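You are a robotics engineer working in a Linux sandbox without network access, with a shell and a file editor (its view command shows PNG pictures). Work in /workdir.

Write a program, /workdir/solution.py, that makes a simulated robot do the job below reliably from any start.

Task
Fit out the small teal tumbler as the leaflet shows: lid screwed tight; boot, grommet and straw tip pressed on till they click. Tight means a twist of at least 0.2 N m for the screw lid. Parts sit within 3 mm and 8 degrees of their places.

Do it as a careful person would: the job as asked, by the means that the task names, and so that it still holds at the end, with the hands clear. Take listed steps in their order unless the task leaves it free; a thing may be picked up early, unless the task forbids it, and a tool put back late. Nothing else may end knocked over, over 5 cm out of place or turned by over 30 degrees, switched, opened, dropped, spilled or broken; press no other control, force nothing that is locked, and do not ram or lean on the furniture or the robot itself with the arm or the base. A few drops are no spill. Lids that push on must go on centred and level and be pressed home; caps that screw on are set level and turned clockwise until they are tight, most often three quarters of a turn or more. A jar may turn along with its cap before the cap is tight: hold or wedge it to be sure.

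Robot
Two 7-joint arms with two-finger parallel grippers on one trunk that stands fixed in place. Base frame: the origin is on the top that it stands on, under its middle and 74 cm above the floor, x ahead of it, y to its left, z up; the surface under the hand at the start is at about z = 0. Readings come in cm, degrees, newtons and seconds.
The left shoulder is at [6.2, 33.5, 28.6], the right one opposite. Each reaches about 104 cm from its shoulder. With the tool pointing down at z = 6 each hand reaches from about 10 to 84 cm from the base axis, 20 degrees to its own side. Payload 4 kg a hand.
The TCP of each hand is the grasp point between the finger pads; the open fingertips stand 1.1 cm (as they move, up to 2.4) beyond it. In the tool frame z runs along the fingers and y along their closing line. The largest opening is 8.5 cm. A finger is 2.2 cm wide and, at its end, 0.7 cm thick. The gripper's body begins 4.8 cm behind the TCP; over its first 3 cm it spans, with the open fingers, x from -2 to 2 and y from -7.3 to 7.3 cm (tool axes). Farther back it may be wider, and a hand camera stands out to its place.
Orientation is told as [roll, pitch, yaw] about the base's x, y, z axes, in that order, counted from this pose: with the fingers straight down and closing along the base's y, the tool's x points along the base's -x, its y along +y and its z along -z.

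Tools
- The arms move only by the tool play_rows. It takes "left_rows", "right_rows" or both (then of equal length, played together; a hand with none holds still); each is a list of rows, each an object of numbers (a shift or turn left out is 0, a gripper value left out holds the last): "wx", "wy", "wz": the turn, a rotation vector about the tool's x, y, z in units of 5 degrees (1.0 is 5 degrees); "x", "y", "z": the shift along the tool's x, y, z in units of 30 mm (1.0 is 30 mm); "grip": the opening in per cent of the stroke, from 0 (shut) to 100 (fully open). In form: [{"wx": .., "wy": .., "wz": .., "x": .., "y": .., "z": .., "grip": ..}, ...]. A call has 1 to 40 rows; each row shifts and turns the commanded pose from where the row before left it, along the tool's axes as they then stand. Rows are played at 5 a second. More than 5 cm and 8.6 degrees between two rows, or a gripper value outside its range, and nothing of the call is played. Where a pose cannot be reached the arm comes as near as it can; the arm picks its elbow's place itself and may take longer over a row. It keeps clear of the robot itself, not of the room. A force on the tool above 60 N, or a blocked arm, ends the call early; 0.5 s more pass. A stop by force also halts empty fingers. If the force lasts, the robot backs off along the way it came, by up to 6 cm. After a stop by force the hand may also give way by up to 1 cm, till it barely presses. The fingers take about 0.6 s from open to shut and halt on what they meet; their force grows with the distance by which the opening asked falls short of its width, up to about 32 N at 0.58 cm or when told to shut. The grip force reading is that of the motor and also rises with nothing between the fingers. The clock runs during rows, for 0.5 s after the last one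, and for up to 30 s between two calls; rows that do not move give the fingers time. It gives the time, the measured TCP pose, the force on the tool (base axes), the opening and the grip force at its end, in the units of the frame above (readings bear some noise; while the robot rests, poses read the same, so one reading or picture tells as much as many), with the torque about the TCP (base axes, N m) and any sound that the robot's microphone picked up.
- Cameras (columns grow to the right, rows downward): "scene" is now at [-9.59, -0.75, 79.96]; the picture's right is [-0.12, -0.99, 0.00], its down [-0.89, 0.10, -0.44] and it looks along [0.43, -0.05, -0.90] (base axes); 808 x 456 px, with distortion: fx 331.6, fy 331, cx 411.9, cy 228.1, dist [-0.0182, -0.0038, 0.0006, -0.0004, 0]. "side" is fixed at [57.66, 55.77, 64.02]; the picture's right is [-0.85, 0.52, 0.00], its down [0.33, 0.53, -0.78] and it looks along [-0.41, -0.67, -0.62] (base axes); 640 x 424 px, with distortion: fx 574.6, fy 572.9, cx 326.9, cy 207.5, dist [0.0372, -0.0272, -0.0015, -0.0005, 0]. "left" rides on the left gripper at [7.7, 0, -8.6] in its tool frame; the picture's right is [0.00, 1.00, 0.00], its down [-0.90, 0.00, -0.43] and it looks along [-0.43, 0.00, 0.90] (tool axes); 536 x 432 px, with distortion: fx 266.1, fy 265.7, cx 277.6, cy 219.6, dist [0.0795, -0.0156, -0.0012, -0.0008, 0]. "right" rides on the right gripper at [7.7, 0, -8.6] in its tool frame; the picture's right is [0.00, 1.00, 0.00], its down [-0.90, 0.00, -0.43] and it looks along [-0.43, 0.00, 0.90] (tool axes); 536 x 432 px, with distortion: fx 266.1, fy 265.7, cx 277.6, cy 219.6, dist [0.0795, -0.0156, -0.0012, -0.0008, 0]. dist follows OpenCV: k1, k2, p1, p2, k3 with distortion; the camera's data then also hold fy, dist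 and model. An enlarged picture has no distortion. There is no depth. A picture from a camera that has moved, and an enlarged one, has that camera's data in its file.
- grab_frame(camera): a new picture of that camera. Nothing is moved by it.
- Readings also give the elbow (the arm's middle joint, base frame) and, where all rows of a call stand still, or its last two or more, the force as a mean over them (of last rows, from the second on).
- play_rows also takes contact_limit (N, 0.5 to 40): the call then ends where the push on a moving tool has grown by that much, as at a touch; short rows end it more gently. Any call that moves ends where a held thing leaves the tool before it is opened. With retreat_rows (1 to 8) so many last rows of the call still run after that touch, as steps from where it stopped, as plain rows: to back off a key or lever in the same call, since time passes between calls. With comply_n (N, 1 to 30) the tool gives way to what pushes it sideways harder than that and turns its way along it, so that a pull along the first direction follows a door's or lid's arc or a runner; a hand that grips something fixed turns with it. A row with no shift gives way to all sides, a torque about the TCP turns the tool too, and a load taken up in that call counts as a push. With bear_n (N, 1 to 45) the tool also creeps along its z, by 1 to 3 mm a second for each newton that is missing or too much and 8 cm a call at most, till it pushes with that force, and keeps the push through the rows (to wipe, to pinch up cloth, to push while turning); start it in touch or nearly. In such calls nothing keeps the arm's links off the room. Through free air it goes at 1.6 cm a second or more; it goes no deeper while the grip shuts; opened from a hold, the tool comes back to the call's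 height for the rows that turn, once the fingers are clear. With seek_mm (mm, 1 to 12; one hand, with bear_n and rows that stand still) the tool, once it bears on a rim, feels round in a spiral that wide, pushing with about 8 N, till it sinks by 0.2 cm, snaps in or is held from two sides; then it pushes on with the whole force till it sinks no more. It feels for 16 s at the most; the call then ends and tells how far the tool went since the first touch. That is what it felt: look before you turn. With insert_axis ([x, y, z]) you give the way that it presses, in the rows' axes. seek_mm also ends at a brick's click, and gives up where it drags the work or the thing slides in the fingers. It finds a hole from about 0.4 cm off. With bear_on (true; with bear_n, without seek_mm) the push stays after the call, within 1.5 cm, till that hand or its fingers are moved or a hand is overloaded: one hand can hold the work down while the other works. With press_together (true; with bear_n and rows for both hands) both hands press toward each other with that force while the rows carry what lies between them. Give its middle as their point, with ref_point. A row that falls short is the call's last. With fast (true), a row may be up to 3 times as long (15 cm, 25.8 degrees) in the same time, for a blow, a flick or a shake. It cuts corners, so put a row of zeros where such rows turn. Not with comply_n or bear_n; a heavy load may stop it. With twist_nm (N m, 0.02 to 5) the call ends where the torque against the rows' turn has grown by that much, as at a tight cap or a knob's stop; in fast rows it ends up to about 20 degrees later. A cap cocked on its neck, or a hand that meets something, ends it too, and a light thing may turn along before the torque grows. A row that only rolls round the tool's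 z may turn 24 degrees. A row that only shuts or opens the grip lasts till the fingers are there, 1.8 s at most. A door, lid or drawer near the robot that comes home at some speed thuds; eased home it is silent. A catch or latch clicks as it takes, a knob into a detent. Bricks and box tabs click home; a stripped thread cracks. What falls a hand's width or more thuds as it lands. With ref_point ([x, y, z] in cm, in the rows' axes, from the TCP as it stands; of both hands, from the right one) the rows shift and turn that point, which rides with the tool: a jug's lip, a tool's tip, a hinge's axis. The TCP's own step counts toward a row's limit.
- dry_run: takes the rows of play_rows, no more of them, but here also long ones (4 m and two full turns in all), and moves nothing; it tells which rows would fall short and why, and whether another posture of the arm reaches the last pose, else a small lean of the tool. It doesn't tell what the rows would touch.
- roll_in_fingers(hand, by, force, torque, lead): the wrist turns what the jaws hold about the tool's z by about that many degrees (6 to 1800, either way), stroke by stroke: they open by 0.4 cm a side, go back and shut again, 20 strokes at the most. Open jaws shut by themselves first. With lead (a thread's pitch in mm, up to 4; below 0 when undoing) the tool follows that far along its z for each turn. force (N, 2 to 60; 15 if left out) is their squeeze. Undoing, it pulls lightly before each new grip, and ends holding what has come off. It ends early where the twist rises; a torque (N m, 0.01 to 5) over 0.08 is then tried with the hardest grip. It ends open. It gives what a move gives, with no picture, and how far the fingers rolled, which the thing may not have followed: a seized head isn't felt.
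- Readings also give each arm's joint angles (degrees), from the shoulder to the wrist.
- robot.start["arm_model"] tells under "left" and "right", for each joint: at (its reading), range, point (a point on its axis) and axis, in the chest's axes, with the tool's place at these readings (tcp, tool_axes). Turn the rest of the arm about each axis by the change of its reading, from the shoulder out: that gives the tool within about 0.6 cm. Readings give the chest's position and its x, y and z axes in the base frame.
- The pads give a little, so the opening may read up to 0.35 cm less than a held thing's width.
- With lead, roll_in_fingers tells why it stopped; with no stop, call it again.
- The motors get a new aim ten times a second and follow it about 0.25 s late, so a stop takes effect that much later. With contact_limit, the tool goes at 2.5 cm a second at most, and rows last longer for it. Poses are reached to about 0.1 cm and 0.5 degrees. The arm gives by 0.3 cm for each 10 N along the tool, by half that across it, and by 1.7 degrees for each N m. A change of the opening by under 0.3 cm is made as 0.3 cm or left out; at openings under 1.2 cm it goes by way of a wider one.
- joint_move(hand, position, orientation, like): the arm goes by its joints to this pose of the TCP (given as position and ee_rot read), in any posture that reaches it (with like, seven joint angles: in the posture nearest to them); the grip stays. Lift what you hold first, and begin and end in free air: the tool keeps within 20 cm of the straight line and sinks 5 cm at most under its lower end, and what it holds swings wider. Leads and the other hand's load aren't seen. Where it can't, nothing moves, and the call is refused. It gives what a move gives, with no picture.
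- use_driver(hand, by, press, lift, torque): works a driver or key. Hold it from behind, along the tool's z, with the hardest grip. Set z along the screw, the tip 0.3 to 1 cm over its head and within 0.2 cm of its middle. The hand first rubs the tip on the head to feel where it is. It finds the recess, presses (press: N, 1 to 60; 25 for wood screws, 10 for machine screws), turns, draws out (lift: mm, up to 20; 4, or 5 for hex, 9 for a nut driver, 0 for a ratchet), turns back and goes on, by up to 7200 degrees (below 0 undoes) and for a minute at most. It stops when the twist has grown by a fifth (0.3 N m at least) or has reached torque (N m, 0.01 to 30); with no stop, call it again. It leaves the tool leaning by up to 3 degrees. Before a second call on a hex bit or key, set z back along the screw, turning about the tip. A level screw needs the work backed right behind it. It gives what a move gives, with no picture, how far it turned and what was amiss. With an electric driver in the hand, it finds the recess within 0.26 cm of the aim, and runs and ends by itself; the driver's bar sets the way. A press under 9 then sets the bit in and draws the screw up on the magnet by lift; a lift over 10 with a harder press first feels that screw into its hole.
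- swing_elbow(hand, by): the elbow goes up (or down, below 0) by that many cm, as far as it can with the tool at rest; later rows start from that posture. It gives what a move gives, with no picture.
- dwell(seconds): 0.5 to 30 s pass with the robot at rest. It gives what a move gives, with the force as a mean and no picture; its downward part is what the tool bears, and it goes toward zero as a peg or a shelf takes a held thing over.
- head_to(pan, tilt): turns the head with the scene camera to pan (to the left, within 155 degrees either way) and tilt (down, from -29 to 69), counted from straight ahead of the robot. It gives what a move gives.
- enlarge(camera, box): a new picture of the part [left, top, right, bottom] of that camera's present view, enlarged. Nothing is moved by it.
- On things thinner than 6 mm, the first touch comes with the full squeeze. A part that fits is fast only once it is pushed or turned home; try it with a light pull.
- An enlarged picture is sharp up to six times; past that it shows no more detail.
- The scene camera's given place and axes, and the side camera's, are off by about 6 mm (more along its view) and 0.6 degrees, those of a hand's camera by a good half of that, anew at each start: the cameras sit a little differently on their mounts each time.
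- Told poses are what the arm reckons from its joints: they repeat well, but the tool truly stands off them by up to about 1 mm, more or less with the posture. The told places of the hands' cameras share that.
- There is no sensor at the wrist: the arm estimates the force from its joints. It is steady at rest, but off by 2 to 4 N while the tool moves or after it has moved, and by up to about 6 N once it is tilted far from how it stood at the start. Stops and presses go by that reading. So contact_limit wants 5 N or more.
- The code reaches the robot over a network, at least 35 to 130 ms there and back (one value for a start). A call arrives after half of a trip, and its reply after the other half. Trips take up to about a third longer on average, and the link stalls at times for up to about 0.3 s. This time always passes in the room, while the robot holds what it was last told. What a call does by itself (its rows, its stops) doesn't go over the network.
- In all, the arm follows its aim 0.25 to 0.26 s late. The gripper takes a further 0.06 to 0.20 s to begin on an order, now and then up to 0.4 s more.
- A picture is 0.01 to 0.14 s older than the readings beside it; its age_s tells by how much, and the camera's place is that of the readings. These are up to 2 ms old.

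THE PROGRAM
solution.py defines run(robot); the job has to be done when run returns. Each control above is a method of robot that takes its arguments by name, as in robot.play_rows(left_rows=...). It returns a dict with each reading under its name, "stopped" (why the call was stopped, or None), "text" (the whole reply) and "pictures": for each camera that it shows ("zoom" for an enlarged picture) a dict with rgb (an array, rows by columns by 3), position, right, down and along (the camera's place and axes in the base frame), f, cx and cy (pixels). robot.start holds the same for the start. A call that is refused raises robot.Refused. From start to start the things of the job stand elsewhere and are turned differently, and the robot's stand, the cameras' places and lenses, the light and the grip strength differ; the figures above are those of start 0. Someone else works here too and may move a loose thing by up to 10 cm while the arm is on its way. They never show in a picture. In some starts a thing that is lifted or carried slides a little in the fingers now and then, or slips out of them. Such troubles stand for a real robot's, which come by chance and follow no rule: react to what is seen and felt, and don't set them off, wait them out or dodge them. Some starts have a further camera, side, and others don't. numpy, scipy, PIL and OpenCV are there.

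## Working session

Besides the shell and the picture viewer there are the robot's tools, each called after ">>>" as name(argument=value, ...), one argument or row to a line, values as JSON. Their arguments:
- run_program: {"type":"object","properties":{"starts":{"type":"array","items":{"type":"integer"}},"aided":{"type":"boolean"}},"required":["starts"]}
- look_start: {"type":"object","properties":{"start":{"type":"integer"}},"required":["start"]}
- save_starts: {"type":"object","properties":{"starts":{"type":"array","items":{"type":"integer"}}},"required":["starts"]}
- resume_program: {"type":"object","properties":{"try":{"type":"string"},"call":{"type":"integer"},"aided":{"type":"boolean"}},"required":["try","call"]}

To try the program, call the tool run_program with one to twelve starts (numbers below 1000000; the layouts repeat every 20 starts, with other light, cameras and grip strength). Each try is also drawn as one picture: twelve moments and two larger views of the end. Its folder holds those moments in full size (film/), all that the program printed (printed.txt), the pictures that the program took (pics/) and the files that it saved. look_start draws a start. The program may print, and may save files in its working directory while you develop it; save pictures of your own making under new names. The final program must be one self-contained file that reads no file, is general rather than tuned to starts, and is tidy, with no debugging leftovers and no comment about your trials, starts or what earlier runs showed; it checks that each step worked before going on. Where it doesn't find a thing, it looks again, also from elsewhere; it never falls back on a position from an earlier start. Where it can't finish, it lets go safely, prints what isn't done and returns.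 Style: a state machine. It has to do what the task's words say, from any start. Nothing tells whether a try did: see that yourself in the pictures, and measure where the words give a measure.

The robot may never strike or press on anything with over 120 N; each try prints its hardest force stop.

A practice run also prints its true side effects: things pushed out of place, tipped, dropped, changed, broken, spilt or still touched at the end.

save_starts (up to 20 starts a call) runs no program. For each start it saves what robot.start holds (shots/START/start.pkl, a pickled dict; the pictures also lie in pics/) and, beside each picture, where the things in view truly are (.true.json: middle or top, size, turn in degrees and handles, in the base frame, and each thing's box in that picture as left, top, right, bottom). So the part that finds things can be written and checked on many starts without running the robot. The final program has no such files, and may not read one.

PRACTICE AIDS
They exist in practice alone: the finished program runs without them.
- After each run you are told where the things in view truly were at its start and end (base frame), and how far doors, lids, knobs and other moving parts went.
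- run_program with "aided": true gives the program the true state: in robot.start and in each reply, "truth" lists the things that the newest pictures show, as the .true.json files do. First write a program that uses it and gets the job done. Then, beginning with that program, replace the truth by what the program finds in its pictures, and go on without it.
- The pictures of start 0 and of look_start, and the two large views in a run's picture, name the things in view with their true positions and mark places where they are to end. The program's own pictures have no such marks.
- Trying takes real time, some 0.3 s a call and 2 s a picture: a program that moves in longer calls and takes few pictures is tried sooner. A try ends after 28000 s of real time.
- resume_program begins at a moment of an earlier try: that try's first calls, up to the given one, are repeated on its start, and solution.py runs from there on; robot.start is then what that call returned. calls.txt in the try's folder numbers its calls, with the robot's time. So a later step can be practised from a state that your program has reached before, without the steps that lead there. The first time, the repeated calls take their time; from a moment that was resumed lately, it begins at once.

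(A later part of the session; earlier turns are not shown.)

>>> run_program(
  starts=[700,701,702,703,704,705,706,707,708,709,710,711],
)

```text
start 700: the program ran to its end; ended at 705 s after 428 calls; force stops 0; side effects: none; picture: runs/061_start700/film.png
truly, at the start (base frame, cm): silicone boot middle [21.5, -1.5, 1.3], turned -82.0 degrees; ring handle middle [23.3, 15.6, 5.9], turned -69.0 degrees; seal ring middle [20.2, 25.0, 2.9], turned -69.0 degrees; drinking straw middle [32.9, -24.4, 9.1], turned -108.0 degrees; daisy topper middle [23.8, -16.8, 3.2], turned -108.0 degrees; small teal tumbler middle [35.5, 17.6, 4.6], turned -57.0 degrees; screw lid middle [32.1, -15.8, 2.8], turned -73.0 degrees; straw grommet middle [25.5, -11.6, 2.0], turned -108.0 degrees; straw tip middle [22.1, -22.1, 3.9], turned -108.0 degrees; tumbler leaflet middle [54.3, -0.3, 13.3], turned -91.0 degrees; cup parts board middle [27.6, 21.1, 4.6], turned -69.0 degrees; lid parts board middle [29.5, -18.6, 1.7], turned -108.0 degrees; mica tub middle [61.5, -62.0, 3.5], turned -74.0 degrees
truly, at the end (base frame, cm): silicone boot middle [21.8, -1.8, 1.3], turned -127.0 degrees; ring handle middle [20.5, -2.1, 8.4], turned -166.0 degrees; seal ring middle [21.9, -1.8, 12.9], turned -99.0 degrees; drinking straw middle [21.8, -1.7, 10.1], turned -108.0 degrees; daisy topper middle [21.8, -1.8, 15.3], turned -107.0 degrees; small teal tumbler middle [21.8, -1.8, 6.8], turned -166.0 degrees; screw lid middle [21.8, -1.8, 12.8], turned 167.0 degrees; straw grommet middle [21.8, -1.8, 14.0], turned -107.0 degrees; straw tip middle [21.8, -1.7, 19.4], turned -149.0 degrees
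The tumbler is fitted out.

start 701: the program ran to its end; ended at 698 s after 456 calls; force stops 0; side effects: none; picture: runs/061_start701/film.png
truly, at the start (base frame, cm): silicone boot middle [25.3, 5.5, 1.3], turned -111.0 degrees; ring handle middle [24.3, 23.9, 5.9], turned -94.0 degrees; seal ring middle [25.5, 33.7, 2.9], turned -94.0 degrees; drinking straw middle [29.7, -18.3, 9.1], turned -106.0 degrees; daisy topper middle [20.4, -10.9, 3.2], turned -106.0 degrees; small teal tumbler middle [38.4, 32.6, 4.6], turned -98.0 degrees; screw lid middle [28.3, -9.7, 2.8], turned -141.0 degrees; straw grommet middle [21.9, -5.6, 2.0], turned -106.0 degrees; straw tip middle [18.9, -16.2, 3.9], turned -106.0 degrees; cup parts board middle [30.5, 27.1, 4.6], turned -94.0 degrees; tumbler leaflet middle [54.2, 3.1, 13.3], turned -93.0 degrees; lid parts board middle [26.2, -12.6, 1.7], turned -106.0 degrees; mica tub middle [62.5, 60.0, 3.5], turned -104.0 degrees
truly, at the end (base frame, cm): silicone boot middle [25.7, 5.5, 1.3], turned -158.0 degrees; ring handle middle [24.3, 5.0, 8.4], turned -166.0 degrees; seal ring middle [25.7, 5.4, 12.9], turned 162.0 degrees; drinking straw middle [25.7, 5.6, 10.1], turned -148.0 degrees; daisy topper middle [25.7, 5.5, 15.3], turned -46.0 degrees; small teal tumbler middle [25.7, 5.5, 6.8], turned -31.0 degrees; screw lid middle [25.7, 5.5, 12.8], turned 68.0 degrees; straw grommet middle [25.7, 5.5, 14.0], turned -137.0 degrees; straw tip middle [25.7, 5.5, 19.4], turned -32.0 degrees
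tumbler: it slipped out of the fingers
tumbler: it catches on the way in
The tumbler is fitted out.

start 702: the program ran to its end; ended at 713 s after 441 calls; force stops 0; side effects: none; picture: runs/061_start702/film.png
truly, at the start (base frame, cm): silicone boot middle [27.3, -13.4, 1.3], turned -86.0 degrees; ring handle middle [26.4, 9.2, 5.9], turned -98.0 degrees; seal ring middle [28.3, 19.0, 2.9], turned -98.0 degrees; drinking straw middle [39.5, -34.4, 9.1], turned -87.0 degrees; daisy topper middle [28.3, -30.6, 3.2], turned -87.0 degrees; small teal tumbler middle [40.0, 1.9, 4.6], turned -100.0 degrees; screw lid middle [36.7, -21.4, 2.8], turned -123.0 degrees; straw grommet middle [27.9, -25.1, 2.0], turned -87.0 degrees; straw tip middle [28.6, -36.1, 3.9], turned -87.0 degrees; tumbler leaflet middle [59.0, -11.0, 13.3], turned -90.0 degrees; cup parts board middle [32.9, 12.0, 4.6], turned -98.0 degrees; mica tub middle [66.5, -72.0, 3.5], turned -74.0 degrees; lid parts board middle [34.2, -30.2, 1.7], turned -87.0 degrees
truly, at the end (base frame, cm): silicone boot middle [27.8, -14.1, 1.3], turned -147.0 degrees; ring handle middle [26.4, -14.1, 8.4], turned -179.0 degrees; seal ring middle [27.8, -14.1, 12.9], turned -170.0 degrees; drinking straw middle [27.8, -14.0, 10.1], turned -35.0 degrees; daisy topper middle [27.8, -14.1, 15.3], turned -58.0 degrees; small teal tumbler middle [27.8, -14.1, 6.8], turned 115.0 degrees; screw lid middle [27.8, -14.1, 12.8], turned 74.0 degrees; straw grommet middle [27.8, -14.1, 14.0], turned -101.0 degrees; straw tip middle [27.8, -14.0, 19.3], turned -86.0 degrees
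The tumbler is fitted out.

start 703: the program ran to its end; ended at 743 s after 471 calls; force stops 0; side effects: none; picture: runs/061_start703/film.png
truly, at the start (base frame, cm): silicone boot middle [18.8, -4.2, 1.3], turned -89.0 degrees; ring handle middle [20.4, 12.2, 5.9], turned -86.0 degrees; seal ring middle [20.2, 22.1, 2.9], turned -86.0 degrees; drinking straw middle [28.6, -28.1, 9.1], turned -106.0 degrees; daisy topper middle [19.2, -20.8, 3.2], turned -106.0 degrees; small teal tumbler middle [35.3, 10.7, 4.6], turned -6.0 degrees; screw lid middle [36.0, -15.6, 2.2], turned -9.0 degrees; straw grommet middle [20.7, -15.5, 2.0], turned -106.0 degrees; straw tip middle [17.7, -26.1, 3.9], turned -106.0 degrees; tumbler leaflet middle [51.0, -2.0, 13.3], turned -92.0 degrees; lid parts board middle [25.0, -22.5, 1.7], turned -106.0 degrees; cup parts board middle [26.1, 16.3, 4.6], turned -86.0 degrees; mica tub middle [56.5, -67.0, 3.5], turned -74.0 degrees
truly, at the end (base frame, cm): silicone boot middle [18.8, -4.4, 1.3], turned -134.0 degrees; ring handle middle [17.4, -4.8, 8.4], turned -166.0 degrees; seal ring middle [18.8, -4.4, 12.9], turned -74.0 degrees; drinking straw middle [18.8, -4.3, 10.1], turned -163.0 degrees; daisy topper middle [18.8, -4.4, 15.3], turned -104.0 degrees; small teal tumbler middle [18.8, -4.4, 6.8], turned 3.0 degrees; screw lid middle [18.8, -4.4, 12.8], turned -58.0 degrees; straw grommet middle [18.8, -4.4, 14.0], turned -150.0 degrees; straw tip middle [18.8, -4.3, 19.4], turned -73.0 degrees
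tumbler: it catches on the way in
tumbler: it catches on the way in
The tumbler is fitted out.

start 704: the program ran to its end; ended at 675 s after 432 calls; force stops 0; side effects: none; picture: runs/061_start704/film.png
truly, at the start (base frame, cm): silicone boot middle [24.0, -10.7, 1.3], turned -70.0 degrees; ring handle middle [23.5, 5.2, 5.9], turned -87.0 degrees; seal ring middle [23.5, 15.1, 2.9], turned -87.0 degrees; drinking straw middle [34.9, -33.9, 9.1], turned -85.0 degrees; daisy topper middle [23.6, -30.3, 3.2], turned -85.0 degrees; small teal tumbler middle [32.6, 11.7, 4.6], turned -78.0 degrees; screw lid middle [31.8, -19.8, 2.4], turned 68.0 degrees; straw grommet middle [25.7, -19.9, 0.8], turned -159.0 degrees; straw tip middle [24.0, -35.8, 3.9], turned -85.0 degrees; tumbler leaflet middle [53.2, -10.2, 13.3], turned -91.0 degrees; mica tub middle [61.5, -72.0, 3.5], turned -75.0 degrees; cup parts board middle [29.3, 9.1, 4.6], turned -87.0 degrees; lid parts board middle [29.5, -29.8, 1.7], turned -85.0 degrees
truly, at the end (base frame, cm): silicone boot middle [24.2, -11.2, 1.3], turned -122.0 degrees; ring handle middle [22.8, -11.4, 8.4], turned -166.0 degrees; seal ring middle [24.2, -11.2, 12.9], turned -163.0 degrees; drinking straw middle [24.2, -11.0, 10.1], turned -54.0 degrees; daisy topper middle [24.3, -11.2, 15.3], turned -106.0 degrees; small teal tumbler middle [24.2, -11.2, 6.8], turned -166.0 degrees; screw lid middle [24.2, -11.2, 12.8], turned -146.0 degrees; straw grommet middle [24.2, -11.2, 14.0], turned -145.0 degrees; straw tip middle [24.3, -11.2, 19.3], turned -73.0 degrees
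The tumbler is fitted out.

start 705: the program ran to its end; ended at 681 s after 434 calls; force stops 0; side effects: none; picture: runs/061_start705/film.png
truly, at the start (base frame, cm): silicone boot middle [23.6, -3.1, 1.3], turned -78.0 degrees; ring handle middle [22.9, 13.4, 5.9], turned -89.0 degrees; seal ring middle [23.1, 23.3, 2.9], turned -89.0 degrees; drinking straw middle [32.5, -26.0, 9.1], turned -98.0 degrees; daisy topper middle [22.2, -20.0, 3.2], turned -98.0 degrees; small teal tumbler middle [32.0, 22.1, 4.6], turned -40.0 degrees; screw lid middle [34.2, -13.4, 2.8], turned 58.0 degrees; straw grommet middle [23.0, -14.5, 2.0], turned -98.0 degrees; straw tip middle [21.4, -25.4, 3.9], turned -98.0 degrees; tumbler leaflet middle [53.7, -3.3, 13.3], turned -85.0 degrees; lid parts board middle [28.2, -20.8, 1.7], turned -98.0 degrees; cup parts board middle [28.8, 17.2, 4.6], turned -89.0 degrees; mica tub middle [61.5, -62.0, 3.5], turned -74.0 degrees
truly, at the end (base frame, cm): silicone boot middle [23.7, -3.2, 1.3], turned -122.0 degrees; ring handle middle [22.3, -3.5, 8.4], turned -165.0 degrees; seal ring middle [23.7, -3.1, 12.9], turned -89.0 degrees; drinking straw middle [23.7, -3.2, 10.1], turned -99.0 degrees; daisy topper middle [23.7, -3.2, 15.3], turned -105.0 degrees; small teal tumbler middle [23.7, -3.2, 6.8], turned 179.0 degrees; screw lid middle [23.7, -3.2, 12.8], turned -77.0 degrees; straw grommet middle [23.7, -3.2, 14.0], turned -131.0 degrees; straw tip middle [23.7, -3.2, 19.4], turned -57.0 degrees
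The tumbler is fitted out.

start 706: the program ran to its end; ended at 698 s after 440 calls; force stops 0; side effects: none; picture: runs/061_start706/film.png
truly, at the start (base frame, cm): silicone boot middle [21.7, -7.6, 1.3], turned -69.0 degrees; ring handle middle [23.1, 10.5, 5.9], turned -80.0 degrees; seal ring middle [21.9, 20.4, 2.9], turned -80.0 degrees; drinking straw middle [33.7, -30.0, 9.1], turned -89.0 degrees; daisy topper middle [22.6, -25.8, 3.2], turned -89.0 degrees; small teal tumbler middle [33.4, 12.0, 4.6], turned 23.0 degrees; screw lid middle [30.1, -22.4, 2.8], turned -62.0 degrees; straw grommet middle [22.4, -20.3, 2.0], turned -89.0 degrees; straw tip middle [22.7, -31.3, 3.9], turned -89.0 degrees; tumbler leaflet middle [52.8, -10.6, 13.3], turned -90.0 degrees; mica tub middle [61.5, -67.0, 3.5], turned -75.0 degrees; lid parts board middle [28.6, -25.6, 1.7], turned -89.0 degrees; cup parts board middle [28.4, 15.2, 4.6], turned -80.0 degrees; purple t-shirt middle [10.1, -74.0, 2.8], its own corners (two of the hem, then the upper outer ends) [[8.3, -80.3, 0.2], [17.0, -77.4, 0.2], [19.7, -74.4, 0.1], [1.9, -78.4, 0.1]], the middle of its top edge [12.2, -64.0, 0.2], 20% lying open
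truly, at the end (base frame, cm): silicone boot middle [22.2, -8.1, 1.3], turned -115.0 degrees; ring handle middle [20.9, -8.8, 8.4], turned -152.0 degrees; seal ring middle [22.1, -8.1, 12.9], turned -65.0 degrees; drinking straw middle [22.1, -8.0, 10.1], turned -72.0 degrees; daisy topper middle [22.2, -8.1, 15.3], turned -92.0 degrees; small teal tumbler middle [22.2, -8.1, 6.8], turned -178.0 degrees; screw lid middle [22.2, -8.1, 12.8], turned 163.0 degrees; straw grommet middle [22.2, -8.1, 14.0], turned -102.0 degrees; straw tip middle [22.2, -8.1, 19.3], turned -118.0 degrees
The tumbler is fitted out.

start 707: the program ran to its end; ended at 720 s after 448 calls; force stops 0; side effects: none; picture: runs/061_start707/film.png
truly, at the start (base frame, cm): silicone boot middle [21.5, -4.1, 1.3], turned -84.0 degrees; ring handle middle [23.2, 8.9, 5.9], turned -87.0 degrees; seal ring middle [23.2, 18.9, 2.9], turned -87.0 degrees; drinking straw middle [34.7, -29.7, 9.1], turned -88.0 degrees; daisy topper middle [23.5, -25.7, 3.2], turned -88.0 degrees; small teal tumbler middle [32.5, 17.9, 4.6], turned -16.0 degrees; screw lid middle [31.5, -20.5, 2.8], turned 105.0 degrees; straw grommet middle [23.3, -20.2, 2.0], turned -88.0 degrees; straw tip middle [23.7, -31.2, 3.9], turned -88.0 degrees; tumbler leaflet middle [54.4, -15.0, 13.3], turned -96.0 degrees; mica tub middle [61.5, -67.0, 3.5], turned -74.0 degrees; cup parts board middle [29.0, 12.9, 4.6], turned -87.0 degrees; lid parts board middle [29.5, -25.4, 1.7], turned -88.0 degrees
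truly, at the end (base frame, cm): silicone boot middle [21.5, -4.2, 1.3], turned -130.0 degrees; ring handle middle [20.1, -4.5, 8.4], turned -165.0 degrees; seal ring middle [21.5, -4.2, 12.9], turned -162.0 degrees; drinking straw middle [21.6, -4.2, 10.1], turned -8.0 degrees; daisy topper middle [21.5, -4.1, 15.3], turned -104.0 degrees; small teal tumbler middle [21.5, -4.2, 6.8], turned 0.0 degrees; screw lid middle [21.5, -4.2, 12.8], turned -24.0 degrees; straw grommet middle [21.5, -4.2, 14.0], turned -90.0 degrees; straw tip middle [21.4, -4.1, 19.3], turned -121.0 degrees
The tumbler is fitted out.

start 708: the program ran to its end; ended at 754 s after 463 calls; force stops 0; side effects: none; picture: runs/061_start708/film.png
truly, at the start (base frame, cm): silicone boot middle [22.8, 0.7, 1.3], turned -91.0 degrees; ring handle middle [22.0, 18.0, 5.9], turned -97.0 degrees; seal ring middle [23.7, 27.8, 2.9], turned -97.0 degrees; drinking straw middle [31.3, -25.0, 9.1], turned -95.0 degrees; daisy topper middle [20.7, -19.6, 3.2], turned -95.0 degrees; small teal tumbler middle [37.3, 25.8, 4.6], turned -107.0 degrees; screw lid middle [33.7, -20.4, 2.8], turned 173.0 degrees; straw grommet middle [22.6, -9.8, 1.0], turned -62.0 degrees; straw tip middle [20.2, -25.1, 3.9], turned -95.0 degrees; tumbler leaflet middle [53.1, -4.5, 13.3], turned -88.0 degrees; mica tub middle [61.5, -62.0, 3.5], turned -74.0 degrees; cup parts board middle [28.4, 20.9, 4.6], turned -97.0 degrees; lid parts board middle [26.7, -20.1, 1.7], turned -95.0 degrees
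truly, at the end (base frame, cm): silicone boot middle [28.5, 2.4, 1.3], turned -129.0 degrees; ring handle middle [27.0, 2.0, 8.4], turned -162.0 degrees; seal ring middle [28.4, 2.4, 12.9], turned 155.0 degrees; drinking straw middle [28.4, 2.4, 10.1], turned -11.0 degrees; daisy topper middle [28.4, 2.4, 15.3], turned -101.0 degrees; small teal tumbler middle [28.5, 2.4, 6.8], turned 15.0 degrees; screw lid middle [28.5, 2.4, 12.8], turned 89.0 degrees; straw grommet middle [28.5, 2.4, 14.0], turned -99.0 degrees; straw tip middle [28.4, 2.4, 19.4], turned -86.0 degrees
The tumbler is fitted out.

start 709: the program ran to its end; ended at 654 s after 427 calls; force stops 0; side effects: none; picture: runs/061_start709/film.png
truly, at the start (base frame, cm): silicone boot middle [26.7, -0.7, 1.3], turned -74.0 degrees; ring handle middle [26.1, 17.6, 5.9], turned -97.0 degrees; seal ring middle [27.8, 27.4, 2.9], turned -97.0 degrees; drinking straw middle [35.9, -26.9, 9.1], turned -101.0 degrees; daisy topper middle [25.9, -20.5, 3.2], turned -101.0 degrees; small teal tumbler middle [37.3, 16.2, 4.6], turned -46.0 degrees; screw lid middle [40.2, -20.8, 2.8], turned 122.0 degrees; straw grommet middle [26.9, -15.1, 2.0], turned -101.0 degrees; straw tip middle [24.9, -25.9, 3.9], turned -101.0 degrees; tumbler leaflet middle [61.5, 12.9, 13.3], turned -92.0 degrees; lid parts board middle [31.8, -21.6, 1.7], turned -101.0 degrees; cup parts board middle [32.5, 20.5, 4.6], turned -97.0 degrees
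truly, at the end (base frame, cm): silicone boot middle [26.9, -0.9, 1.3], turned -118.0 degrees; ring handle middle [25.4, -1.3, 8.4], turned -166.0 degrees; seal ring middle [26.9, -0.9, 12.9], turned -109.0 degrees; drinking straw middle [26.9, -0.8, 10.1], turned -6.0 degrees; daisy topper middle [26.9, -1.0, 15.3], turned -105.0 degrees; small teal tumbler middle [26.9, -0.9, 6.8], turned -180.0 degrees; screw lid middle [26.9, -0.9, 12.8], turned 62.0 degrees; straw grommet middle [26.9, -0.9, 14.0], turned -146.0 degrees; straw tip middle [26.8, -1.0, 19.4], turned -151.0 degrees
The tumbler is fitted out.

start 710: the program ran to its end; ended at 763 s after 460 calls; force stops 0; side effects: none; picture: runs/061_start710/film.png
truly, at the start (base frame, cm): silicone boot middle [26.8, -1.9, 1.3], turned -110.0 degrees; ring handle middle [27.4, 15.8, 5.9], turned -73.0 degrees; seal ring middle [25.0, 25.5, 2.9], turned -73.0 degrees; drinking straw middle [34.9, -27.5, 9.1], turned -104.0 degrees; daisy topper middle [25.3, -20.5, 3.2], turned -104.0 degrees; small teal tumbler middle [34.7, 22.2, 4.6], turned -177.0 degrees; screw lid middle [35.1, -17.4, 2.8], turned 74.0 degrees; straw grommet middle [26.6, -15.1, 2.0], turned -104.0 degrees; straw tip middle [24.0, -25.8, 3.9], turned -104.0 degrees; tumbler leaflet middle [59.3, -9.8, 13.3], turned -83.0 degrees; mica tub middle [66.5, -62.0, 3.5], turned -74.0 degrees; cup parts board middle [32.0, 21.1, 4.6], turned -73.0 degrees; lid parts board middle [31.1, -21.9, 1.7], turned -104.0 degrees
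truly, at the end (base frame, cm): silicone boot middle [27.2, -2.0, 1.3], turned -157.0 degrees; ring handle middle [25.8, -2.4, 8.4], turned -165.0 degrees; seal ring middle [27.2, -2.0, 12.9], turned -72.0 degrees; drinking straw middle [27.1, -2.0, 10.1], turned -43.0 degrees; daisy topper middle [27.2, -2.0, 15.3], turned -104.0 degrees; small teal tumbler middle [27.2, -2.0, 6.8], turned 149.0 degrees; screw lid middle [27.2, -2.0, 12.8], turned 13.0 degrees; straw grommet middle [27.2, -2.0, 14.0], turned -117.0 degrees; straw tip middle [27.2, -2.0, 19.3], turned -139.0 degrees
lid: it has moved
The tumbler is fitted out.

start 711: the program ran to its end; ended at 715 s after 453 calls; force stops 0; side effects: none; picture: runs/061_start711/film.png
truly, at the start (base frame, cm): silicone boot middle [23.2, -6.4, 1.3], turned -63.0 degrees; ring handle middle [24.9, 8.0, 5.9], turned -79.0 degrees; seal ring middle [23.6, 17.8, 2.9], turned -79.0 degrees; drinking straw middle [30.2, -31.5, 9.1], turned -100.0 degrees; daisy topper middle [20.1, -25.3, 3.2], turned -100.0 degrees; small teal tumbler middle [36.8, 21.1, 4.6], turned -108.0 degrees; screw lid middle [33.9, -19.6, 2.8], turned -175.0 degrees; straw grommet middle [24.1, -15.6, 0.9], turned -32.0 degrees; straw tip middle [19.2, -30.7, 3.9], turned -100.0 degrees; tumbler leaflet middle [56.6, -5.5, 13.3], turned -91.0 degrees; cup parts board middle [30.2, 12.7, 4.6], turned -79.0 degrees; lid parts board middle [26.1, -26.3, 1.7], turned -100.0 degrees; mica tub middle [61.5, -67.0, 3.5], turned -74.0 degrees
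truly, at the end (base frame, cm): silicone boot middle [23.4, -6.8, 1.3], turned -105.0 degrees; ring handle middle [22.1, -7.3, 8.4], turned -161.0 degrees; seal ring middle [23.4, -6.8, 12.9], turned -75.0 degrees; drinking straw middle [23.4, -6.7, 10.1], turned -1.0 degrees; daisy topper middle [23.4, -6.9, 15.3], turned -101.0 degrees; small teal tumbler middle [23.4, -6.8, 6.8], turned -131.0 degrees; screw lid middle [23.4, -6.8, 12.8], turned 135.0 degrees; straw grommet middle [23.4, -6.8, 14.0], turned 180.0 degrees; straw tip middle [23.4, -6.9, 19.3], turned -67.0 degrees
The tumbler is fitted out.
```

View /workdir/runs/061_start701/film.png

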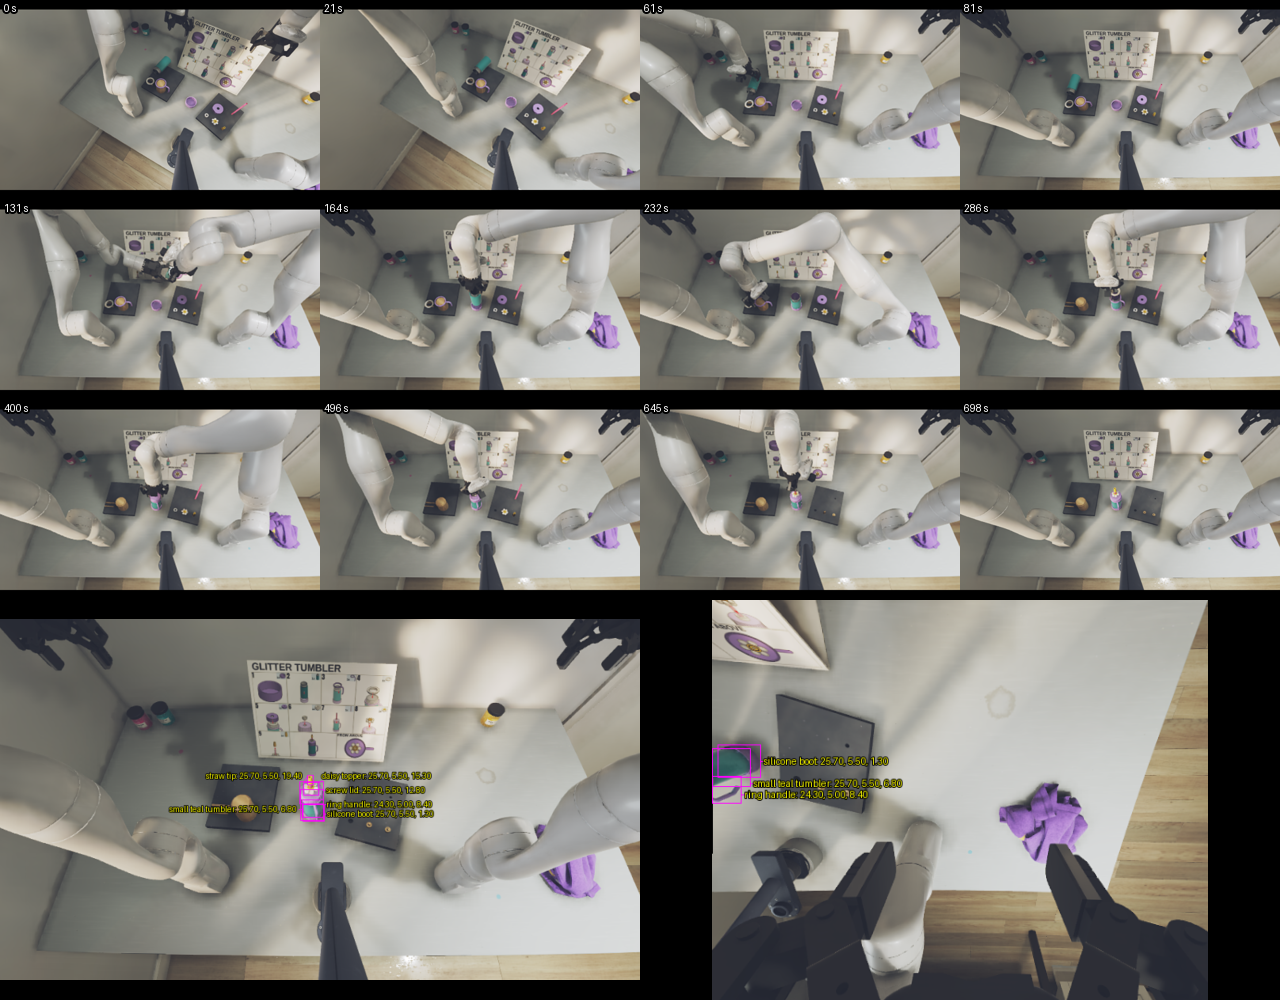

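```bash
cd /workdir && cat src/10_geometry.py src/20_kinematics.py src/30_shapes.py | sed -n 1,400p; awk 'length>120' solution.py | wc -l; grep -n -i "trial\|start [0-9]\|earlier\|debug\|todo\|open(" solution.py
```

```text
# --------------------------------------------------------------------------- geometry
# A pose is a 4 x 4 matrix, or a stack of them. Lengths are in cm, angles in degrees.

UP = np.array([0., 0., 1.])
HANG = np.diag([-1., 1., -1., 1.])      # the tool, fingers down, at roll = pitch = yaw = 0


def unit(v):
    v = np.asarray(v, float)
    return v / np.maximum(norm(v, axis=-1, keepdims=True), 1e-9)


def shift(x=0., y=0., z=0.):
    x, y, z = np.broadcast_arrays(x, y, z)
    pose = np.tile(np.eye(4), x.shape + (1, 1))
    pose[..., :3, 3] = np.stack([x, y, z], -1)
    return pose


def turn(axis, angle):
    """A turn about 'x', 'y' or 'z'."""
    angle = np.radians(angle)
    i, j = {'x': (1, 2), 'y': (2, 0), 'z': (0, 1)}[axis]
    pose = np.tile(np.eye(4), np.shape(angle) + (1, 1))
    pose[..., i, i] = pose[..., j, j] = np.cos(angle)
    pose[..., j, i] = np.sin(angle)
    pose[..., i, j] = -np.sin(angle)
    return pose


def nudge(step):
    """The pose made of a shift (step[:3]) and a rotation vector in radians (step[3:])."""
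    pose = shift(*step[:3])
    pose[:3, :3] = Rotation.from_rotvec(step[3:]).as_matrix()
    return pose


def frame(origin, z, x=(1., 0.01, 0.02)):
    """The pose at origin with this z axis, and its x axis as near to x as can be."""
    z = unit(z)
    y = unit(np.cross(z, x))
    pose = shift(*origin)
    pose[:3, :3] = np.column_stack([np.cross(y, z), y, z])
    return pose


def carry(pose, points):
    """Points (n x 3) given in the frame of each pose, in the outer frame."""
    return points @ np.swapaxes(pose[..., :3, :3], -1, -2) + pose[..., None, :3, 3]


def pairs(a, b):
    """Every product of a pose of the stack a with a pose of the stack b."""
    return (np.reshape(a, (-1, 1, 4, 4)) @ np.reshape(b, (1, -1, 4, 4))).reshape(-1, 4, 4)


def between(a, b):
    """The angle between two directions."""
    return np.degrees(np.arccos(np.clip(np.sum(unit(a) * unit(b), -1), -1, 1)))


def azimuth(v):
    return np.degrees(np.arctan2(v[..., 1], v[..., 0]))


def wrap(angle, period=360.):
    return (angle + period / 2) % period - period / 2


class Solid:
    """A box, or a cylinder about z, that the arms keep clear of."""

    def __init__(self, pose, half_size, cylinder=False):
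        self.pose, self.half, self.cylinder = pose, np.array(half_size, float), cylinder

    def distance(self, points):
        local = np.abs((points - self.pose[:3, 3]) @ self.pose[:3, :3])
        if self.cylinder:
            local = np.stack([np.hypot(local[..., 0], local[..., 1]), local[..., 2]], -1)
        over = local - self.half
        return norm(np.maximum(over, 0), axis=-1) + np.minimum(over.max(-1), 0)

    def moved(self, pose):
        return Solid(pose @ self.pose, self.half, self.cylinder)


def rod(radius, bottom, top, x=0., y=0.):
    return Solid(shift(x, y, (bottom + top) / 2), (radius, (top - bottom) / 2), cylinder=True)


# --------------------------------------------------------------------------- the arms' build

SIDES = {'left': 1., 'right': -1.}
UPPER_ARM, FOREARM, HAND = 42.08, 31.45, 30.95
JOINT_RANGE = np.array([175., 126., 175., 145., 175., 117., 175.])
JOINT_RESERVE = np.array([25., 15., 25., 8., 25., 12., 25.])
SWINGS = np.arange(-45., 76., 15.)      # of the elbow, outward about the shoulder-wrist line
STROKE = 8.5
PAD_LENGTH, PAD_THICKNESS = 3.75, 0.7


def shoulder(side):
    return np.array([6., 33. * SIDES[side], 28.58])


def forward(side, joints):
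    """Elbow, wrist and tool pose for joint angles."""
    s, q = SIDES[side], np.moveaxis(joints, -1, 0)
    upper = shift(*shoulder(side)) @ turn('z', -s * q[0]) @ turn('y', q[1])
    upper = upper @ shift(0, 1.18 * s, UPPER_ARM)
    fore = upper @ turn('z', s * q[2]) @ turn('y', q[3]) @ shift(0, -1.28 * s, FOREARM)
    tool = fore @ turn('z', s * q[4]) @ turn('y', q[5]) @ turn('z', s * q[6] + 180)
    return upper[..., :3, 3], fore[..., :3, 3], tool @ shift(z=HAND)


def inverse(side, tool, swing):
    """Joint angles, elbow up, for tool poses and swings of the elbow."""
    s, swing = SIDES[side], np.radians(swing)[..., None]
    wrist = tool[..., :3, 3] - HAND * tool[..., :3, 2] - shoulder(side) + 0 * swing
    reach = wrist
    for _ in range(3):
        along = unit(reach)
        length = np.clip(norm(reach, axis=-1, keepdims=True),
                         15., UPPER_ARM + FOREARM - 0.01)
        lift = np.arccos((UPPER_ARM ** 2 + length ** 2 - FOREARM ** 2) / (2 * UPPER_ARM * length))
        up = unit(UP - along * along[..., 2:])
        across = np.cos(swing) * up + np.sin(swing) * s * np.cross(up, along)
        upper = np.cos(lift) * along + np.sin(lift) * across
        q1, q2 = azimuth(upper), between(upper, UP)
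        first = turn('z', q1) @ turn('y', q2)
        fore = np.einsum('...ji,...j->...i', first[..., :3, :3], along * length - UPPER_ARM * upper)
        q3, q4 = azimuth(fore), between(fore, UP)
        second = first @ turn('z', q3) @ turn('y', q4)
        reach = wrist - 1.18 * s * first[..., :3, 1] + 1.28 * s * second[..., :3, 1]
    rest = np.swapaxes(second[..., :3, :3], -1, -2) @ tool[..., :3, :3]
    q5, q6 = azimuth(rest[..., 2]), between(rest[..., 2], UP)
    q7 = np.degrees(np.arctan2(-rest[..., 2, 1], rest[..., 2, 0]))
    return np.stack([-s * q1, q2, s * q3, q4, s * q5, q6, s * q7], -1)


def strain(joints):
    """A cost that grows toward the joints' stops and the singular postures."""
    room = JOINT_RANGE - np.abs(joints)
    cost = np.sum(np.maximum(0, 1 - room / JOINT_RESERVE) ** 2, -1)
    for joint, least in ((1, 25.), (3, 45.), (5, 20.)):
        cost = cost + 2 * np.maximum(0, 1 - joints[..., joint] / least) ** 2
    return np.where((room.min(-1) < 2) | (joints[..., 3] < 15), np.inf, cost)


def fingertip(opening):
    """How far the fingertips stand beyond the TCP."""
    return 1.1 + 5.715 * (np.sqrt(1 - (opening / 11.43 - 0.1) ** 2) - 0.766)


def hand_balls(opening):
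    """Balls (x, y, z, radius in the tool frame) that cover the gripper and the wrist."""
    h, e = opening / 2, fingertip(opening)
    finger = [(x, h + 0.35, e - 0.35, 0.36) for x in (-0.75, 0., 0.75)]
    finger += [(x, h + 0.7, e - back, 0.7) for x in (-0.45, 0.45) for back in (1.2, 2.2, 3.2)]
    for x in (-0.7, 0.7):
        finger += [(x, h + 0.6, e - 5., 1.2), (x, h + 2., e - 4.9, 1.2), (x, 5.9, -7.6, 1.3),
                   (x, h / 2 + 3.9, e / 2 - 6.2, 1.2), (x, 2.3, -7.5, 2.2)]
    body = [(0, 0, -11.5, 4.), (0, 0, -15.5, 4.2), (0, 0, -20, 4.3), (0, 0, -25.5, 4.7),
            (0, 0, -HAND, 5.), (8.3, 0, -11.2, 2.2), (5.3, 0, -13, 1.2), (-4.4, 0, -11.4, 2.4)]
    body += [(6.6, y, -17, 2.3) for y in (-3, 0, 3)]
    return np.array(finger + [(x, -y, z, r) for x, y, z, r in finger] + body)


def link_balls(side, joints):
    """Balls (base frame) that cover the upper arm and the forearm."""
    elbow, wrist, _ = forward(side, joints)
    centres = [shoulder(side) + (elbow - shoulder(side)) * t for t in (0.2, 0.4, 0.6, 0.8, 1.)]
    centres += [elbow + (wrist - elbow) * t for t in (0.2, 0.4, 0.6, 0.8)]
    centres = np.stack(centres, -2)
    return np.concatenate([centres, np.full(centres.shape[:-1] + (1,), 5.3)], -1)


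def place_balls(pose, balls):
    centres = carry(pose, balls[:, :3])
    return np.concatenate([centres, np.broadcast_to(balls[:, 3:], centres.shape[:-1] + (1,))], -1)


def gap_to_solids(balls, solids):
    gap = balls[..., 2]
    for solid in solids:
        gap = np.minimum(gap, solid.distance(balls[..., :3]))
    return np.min(gap - balls[..., 3], -1)


def gap_to_balls(balls, others):
    a, b = balls[..., :3], others[..., :3]
    square = (np.sum(a * a, -1)[..., :, None] + np.sum(b * b, -1)[..., None, :]
              - 2 * a @ np.swapaxes(b, -1, -2))
    gap = np.sqrt(np.maximum(square, 0)) - balls[..., :, None, 3] - others[..., None, :, 3]
    return gap.min((-1, -2))


# --------------------------------------------------------------------------- shapes as a camera sees them
# A body gives its outline from an eye as rows of: point (3), tangent (3), outward normal (3),
# weight. It also tells which points it hides from that eye.

def spin(section, angles):
    """Vectors (r, z) of a section, turned about z."""
    return np.column_stack([section[:, 0] * np.cos(angles), section[:, 0] * np.sin(angles), section[:, 1]])


def share_out(counts):
    """For so many samples on each piece: every sample's piece, and its place (0 to 1) along it."""
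    piece = np.repeat(np.arange(len(counts)), counts)
    return piece, (np.arange(len(piece)) % counts[piece] + 0.5) / counts[piece]


class Body:
    pose, back = np.eye(4), np.eye(3)

    def moved(self, pose):
        body = copy.copy(self)
        body.pose = pose @ self.pose
        body.back = inv(body.pose[:3, :3].T)
        return body

    def local(self, points):
        return (points - self.pose[:3, 3]) @ self.back

    def rows(self, points, tangents, normals, weights):
        turned = self.pose[:3, :3].T
        return np.column_stack([carry(self.pose, points), tangents @ turned, normals @ turned, weights])

    def hides(self, points, eye):
        return np.zeros(len(points), bool)


class Wires(Body):
    """Lines on a body that hides nothing; each is a list of corners."""

    def __init__(self, lines):
        self.starts = np.concatenate([line[:-1] for line in lines], dtype=float)
        self.ways = np.concatenate([np.diff(line, axis=0) for line in lines], dtype=float)

    def sample(self, spacing):
        k, along = share_out((norm(self.ways, axis=1) / spacing).astype(int) + 1)
        return k, self.starts[k] + along[:, None] * self.ways[k], unit(self.ways[k])

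    def outline(self, eye, spacing):
        k, points, tangents = self.sample(spacing)
        return self.rows(points, tangents, 0 * points, np.ones(len(k)))


class Block(Wires):
    """A box about the origin."""

    def __init__(self, *half_size):
        self.half = np.array(half_size)
        axes = np.eye(3)
        self.faces = np.array([(a * axes[k - 1], b * axes[k - 2])
                               for k in range(3) for a in (-1, 1) for b in (-1, 1)])
        super().__init__([[(f + g + end * np.cross(f, g)) * self.half for end in (-1, 1)] for f, g in self.faces])

    def outline(self, eye, spacing):
        k, points, tangents = self.sample(spacing)
        facing = np.einsum('nij,nj->ni', self.faces[k], self.local(eye) - points) > 0
        weights = np.where(facing.all(1), 0.5, 1.)
        return self.rows(points, tangents, unit(self.faces[k].sum(1)), weights)[facing.any(1)]

    def skin(self, spacing):
        """Points spread over the top, a hair above it."""
        x, y = np.meshgrid(*(np.arange(spacing / 2 - half, half, spacing) for half in self.half[:2]))
        return carry(self.pose, np.column_stack([x.ravel(), y.ravel(), np.full(x.size, self.half[2] + 0.02)]))

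    def hides(self, points, eye):
        start = self.local(points)
        way = self.local(eye) - start + 1e-9
        near, far = np.sort([(-self.half - start) / way, (self.half - start) / way], 0)
        return np.maximum(near.max(-1), 0) < np.minimum(far.min(-1), 1)


class Lathe(Body):
    """A body of revolution about z, from the corners (r, z) of its section, anticlockwise."""

    def __init__(self, *corners):
        self.corners = np.array(corners, float)
        self.sides = np.roll(self.corners, -1, 0) - self.corners
        self.lengths = norm(self.sides, axis=1)
        self.normals = unit(self.sides[:, ::-1] * [1, -1])
        self.bends = between(np.roll(self.normals, 1, 0), self.normals)

    def outline(self, eye, spacing):
        eye = self.local(eye)
        return np.concatenate([self._rims(eye, spacing), self._flanks(eye, spacing)])

    def _rims(self, eye, spacing):
        radii = self.corners[:, 0]
        counts = np.clip(2 * np.pi * radii / spacing, 12, 120) * (radii > 0) * (self.bends > 25)
        k, angles = share_out(counts.astype(int))
        angles = 2 * np.pi * angles
        sight = np.column_stack([eye[0] * np.cos(angles) + eye[1] * np.sin(angles), eye[2] + 0 * angles])
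        before, after = (np.sum((sight - self.corners[k]) * self.normals[side], 1) > 0 for side in (k - 1, k))
        weights = np.where(before != after, 1., np.minimum(0.6, self.bends[k] / 130))
        tangents = np.column_stack([-np.sin(angles), np.cos(angles), 0 * angles])
        normals = spin(unit(self.normals[k - 1] + self.normals[k]), angles)
        return self.rows(spin(self.corners[k], angles), tangents, normals, weights)[before | after]

    def _flanks(self, eye, spacing):
        (r, z), (out, up) = self.corners.T, self.normals.T
        cosine = (r - up / np.maximum(out, 0.3) * (eye[2] - z)) / max(np.hypot(*eye[:2]), 1e-6)
        counts = (self.lengths / spacing + 0.5) * (out > 0.3) * (np.abs(cosine) < 1)
        k, along = (np.tile(values, 2) for values in share_out(counts.astype(int)))
        angles = np.arctan2(eye[1], eye[0]) + np.repeat([-1, 1], len(k) // 2) * np.arccos(cosine[k])
        return self.rows(spin(self.corners[k] + along[:, None] * self.sides[k], angles),
                         spin(unit(self.sides[k]), angles), spin(self.normals[k], angles), np.ones(len(k)))

    def skin(self, spacing):
        """Points spread evenly over the surface, a hair above it."""
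        k, along = share_out((self.lengths / spacing + 0.8).astype(int))
        rings = self.corners[k] + along[:, None] * self.sides[k] + 0.02 * self.normals[k]
        k, angles = share_out((2 * np.pi * np.abs(rings[:, 0]) / spacing).astype(int))
        return carry(self.pose, spin(rings[k], 2 * np.pi * angles))

    def hides(self, points, eye):
        start = self.local(points)[:, None]
        way = self.local(eye) - start
        rise = np.where(np.abs(self.sides[:, 1]) < 1e-3, 1e-3, self.sides[:, 1])
        height = (start[..., 2] - self.corners[:, 1]) / rise
        climb = way[..., 2] / rise
        radius, growth = self.corners[:, 0] + height * self.sides[:, 0], climb * self.sides[:, 0]
        a = np.sum(way[..., :2] ** 2, -1) - growth ** 2
        b = np.sum(way[..., :2] * start[..., :2], -1) - radius * growth
        square = b * b - a * (np.sum(start[..., :2] ** 2, -1) - radius ** 2)
        hidden = np.zeros(len(points), bool)
        for sign in (-1, 1):
            t = (sign * np.sqrt(np.abs(square)) - b) / np.where(a == 0, 1e-9, a)
            share = height + t * climb
            hidden |= np.any((square > 0) & (t > 0) & (t < 1) & (share >= 0) & (share <= 1), 1)
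        return hidden


def drum(radius, bottom, top):
    return Lathe((0, bottom), (radius, bottom), (radius, top), (0, top))


def tube(radius, *corners):
    return [drum(radius, 0, norm(b - a)).moved(frame(a, b - a))
            for a, b in zip(np.array(corners), np.array(corners[1:]))]


def moved(bodies, pose):
    return [body.moved(pose) for body in bodies]


def in_sight(points, eye, bodies):
    seen = np.ones(len(points), bool)
    for body in bodies:
        seen[seen] = ~body.hides(points[seen], eye)
    return seen


def pad_edges(opening):
    """The edges of the finger pads that the hand's own camera sees, in the tool frame."""
    half, end, radius = 1.09, fingertip(opening), 0.47
    arc = np.radians([0, 25, 50, 70, 90])
    nose = list(zip(half - radius + radius * np.cos(arc), end - radius + radius * np.sin(arc)))
    root = end - PAD_LENGTH
    face = [(half, root)] + nose + [(-x, z) for x, z in nose[::-1]] + [(-half, root)]
    lines = []
    for side in (-1, 1):
        inner, seam, outer = side * (opening / 2 + np.array([0.01, 0.17, 0.67]))
        lines += [[(x, inner, z) for x, z in face],
                  [(half, seam, root), (half, seam, end - radius)],
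                  [(half, outer, root), (half, outer, end - radius)],
                  [(half, seam, root), (half, outer, root)],
                  [(nose[1][0], y, nose[1][1]) for y in (inner, outer)]]
    return Wires(lines)


def finger_blocks(opening):
    """Boxes that hide about as much as the fingers do, in the tool frame."""
    links = ((0.33, 1.87, (1.1, 0.33, 1.87)), (0.95, 2.8, (0.8, 0.35, 2.2)), (1.6, 6.5, (1.9, 1.5, 2.7)))
    return [Block(*half).moved(shift(0, side * (opening / 2 + out), fingertip(opening) - back))
            for side in (-1, 1) for out, back, half in links]


0
```

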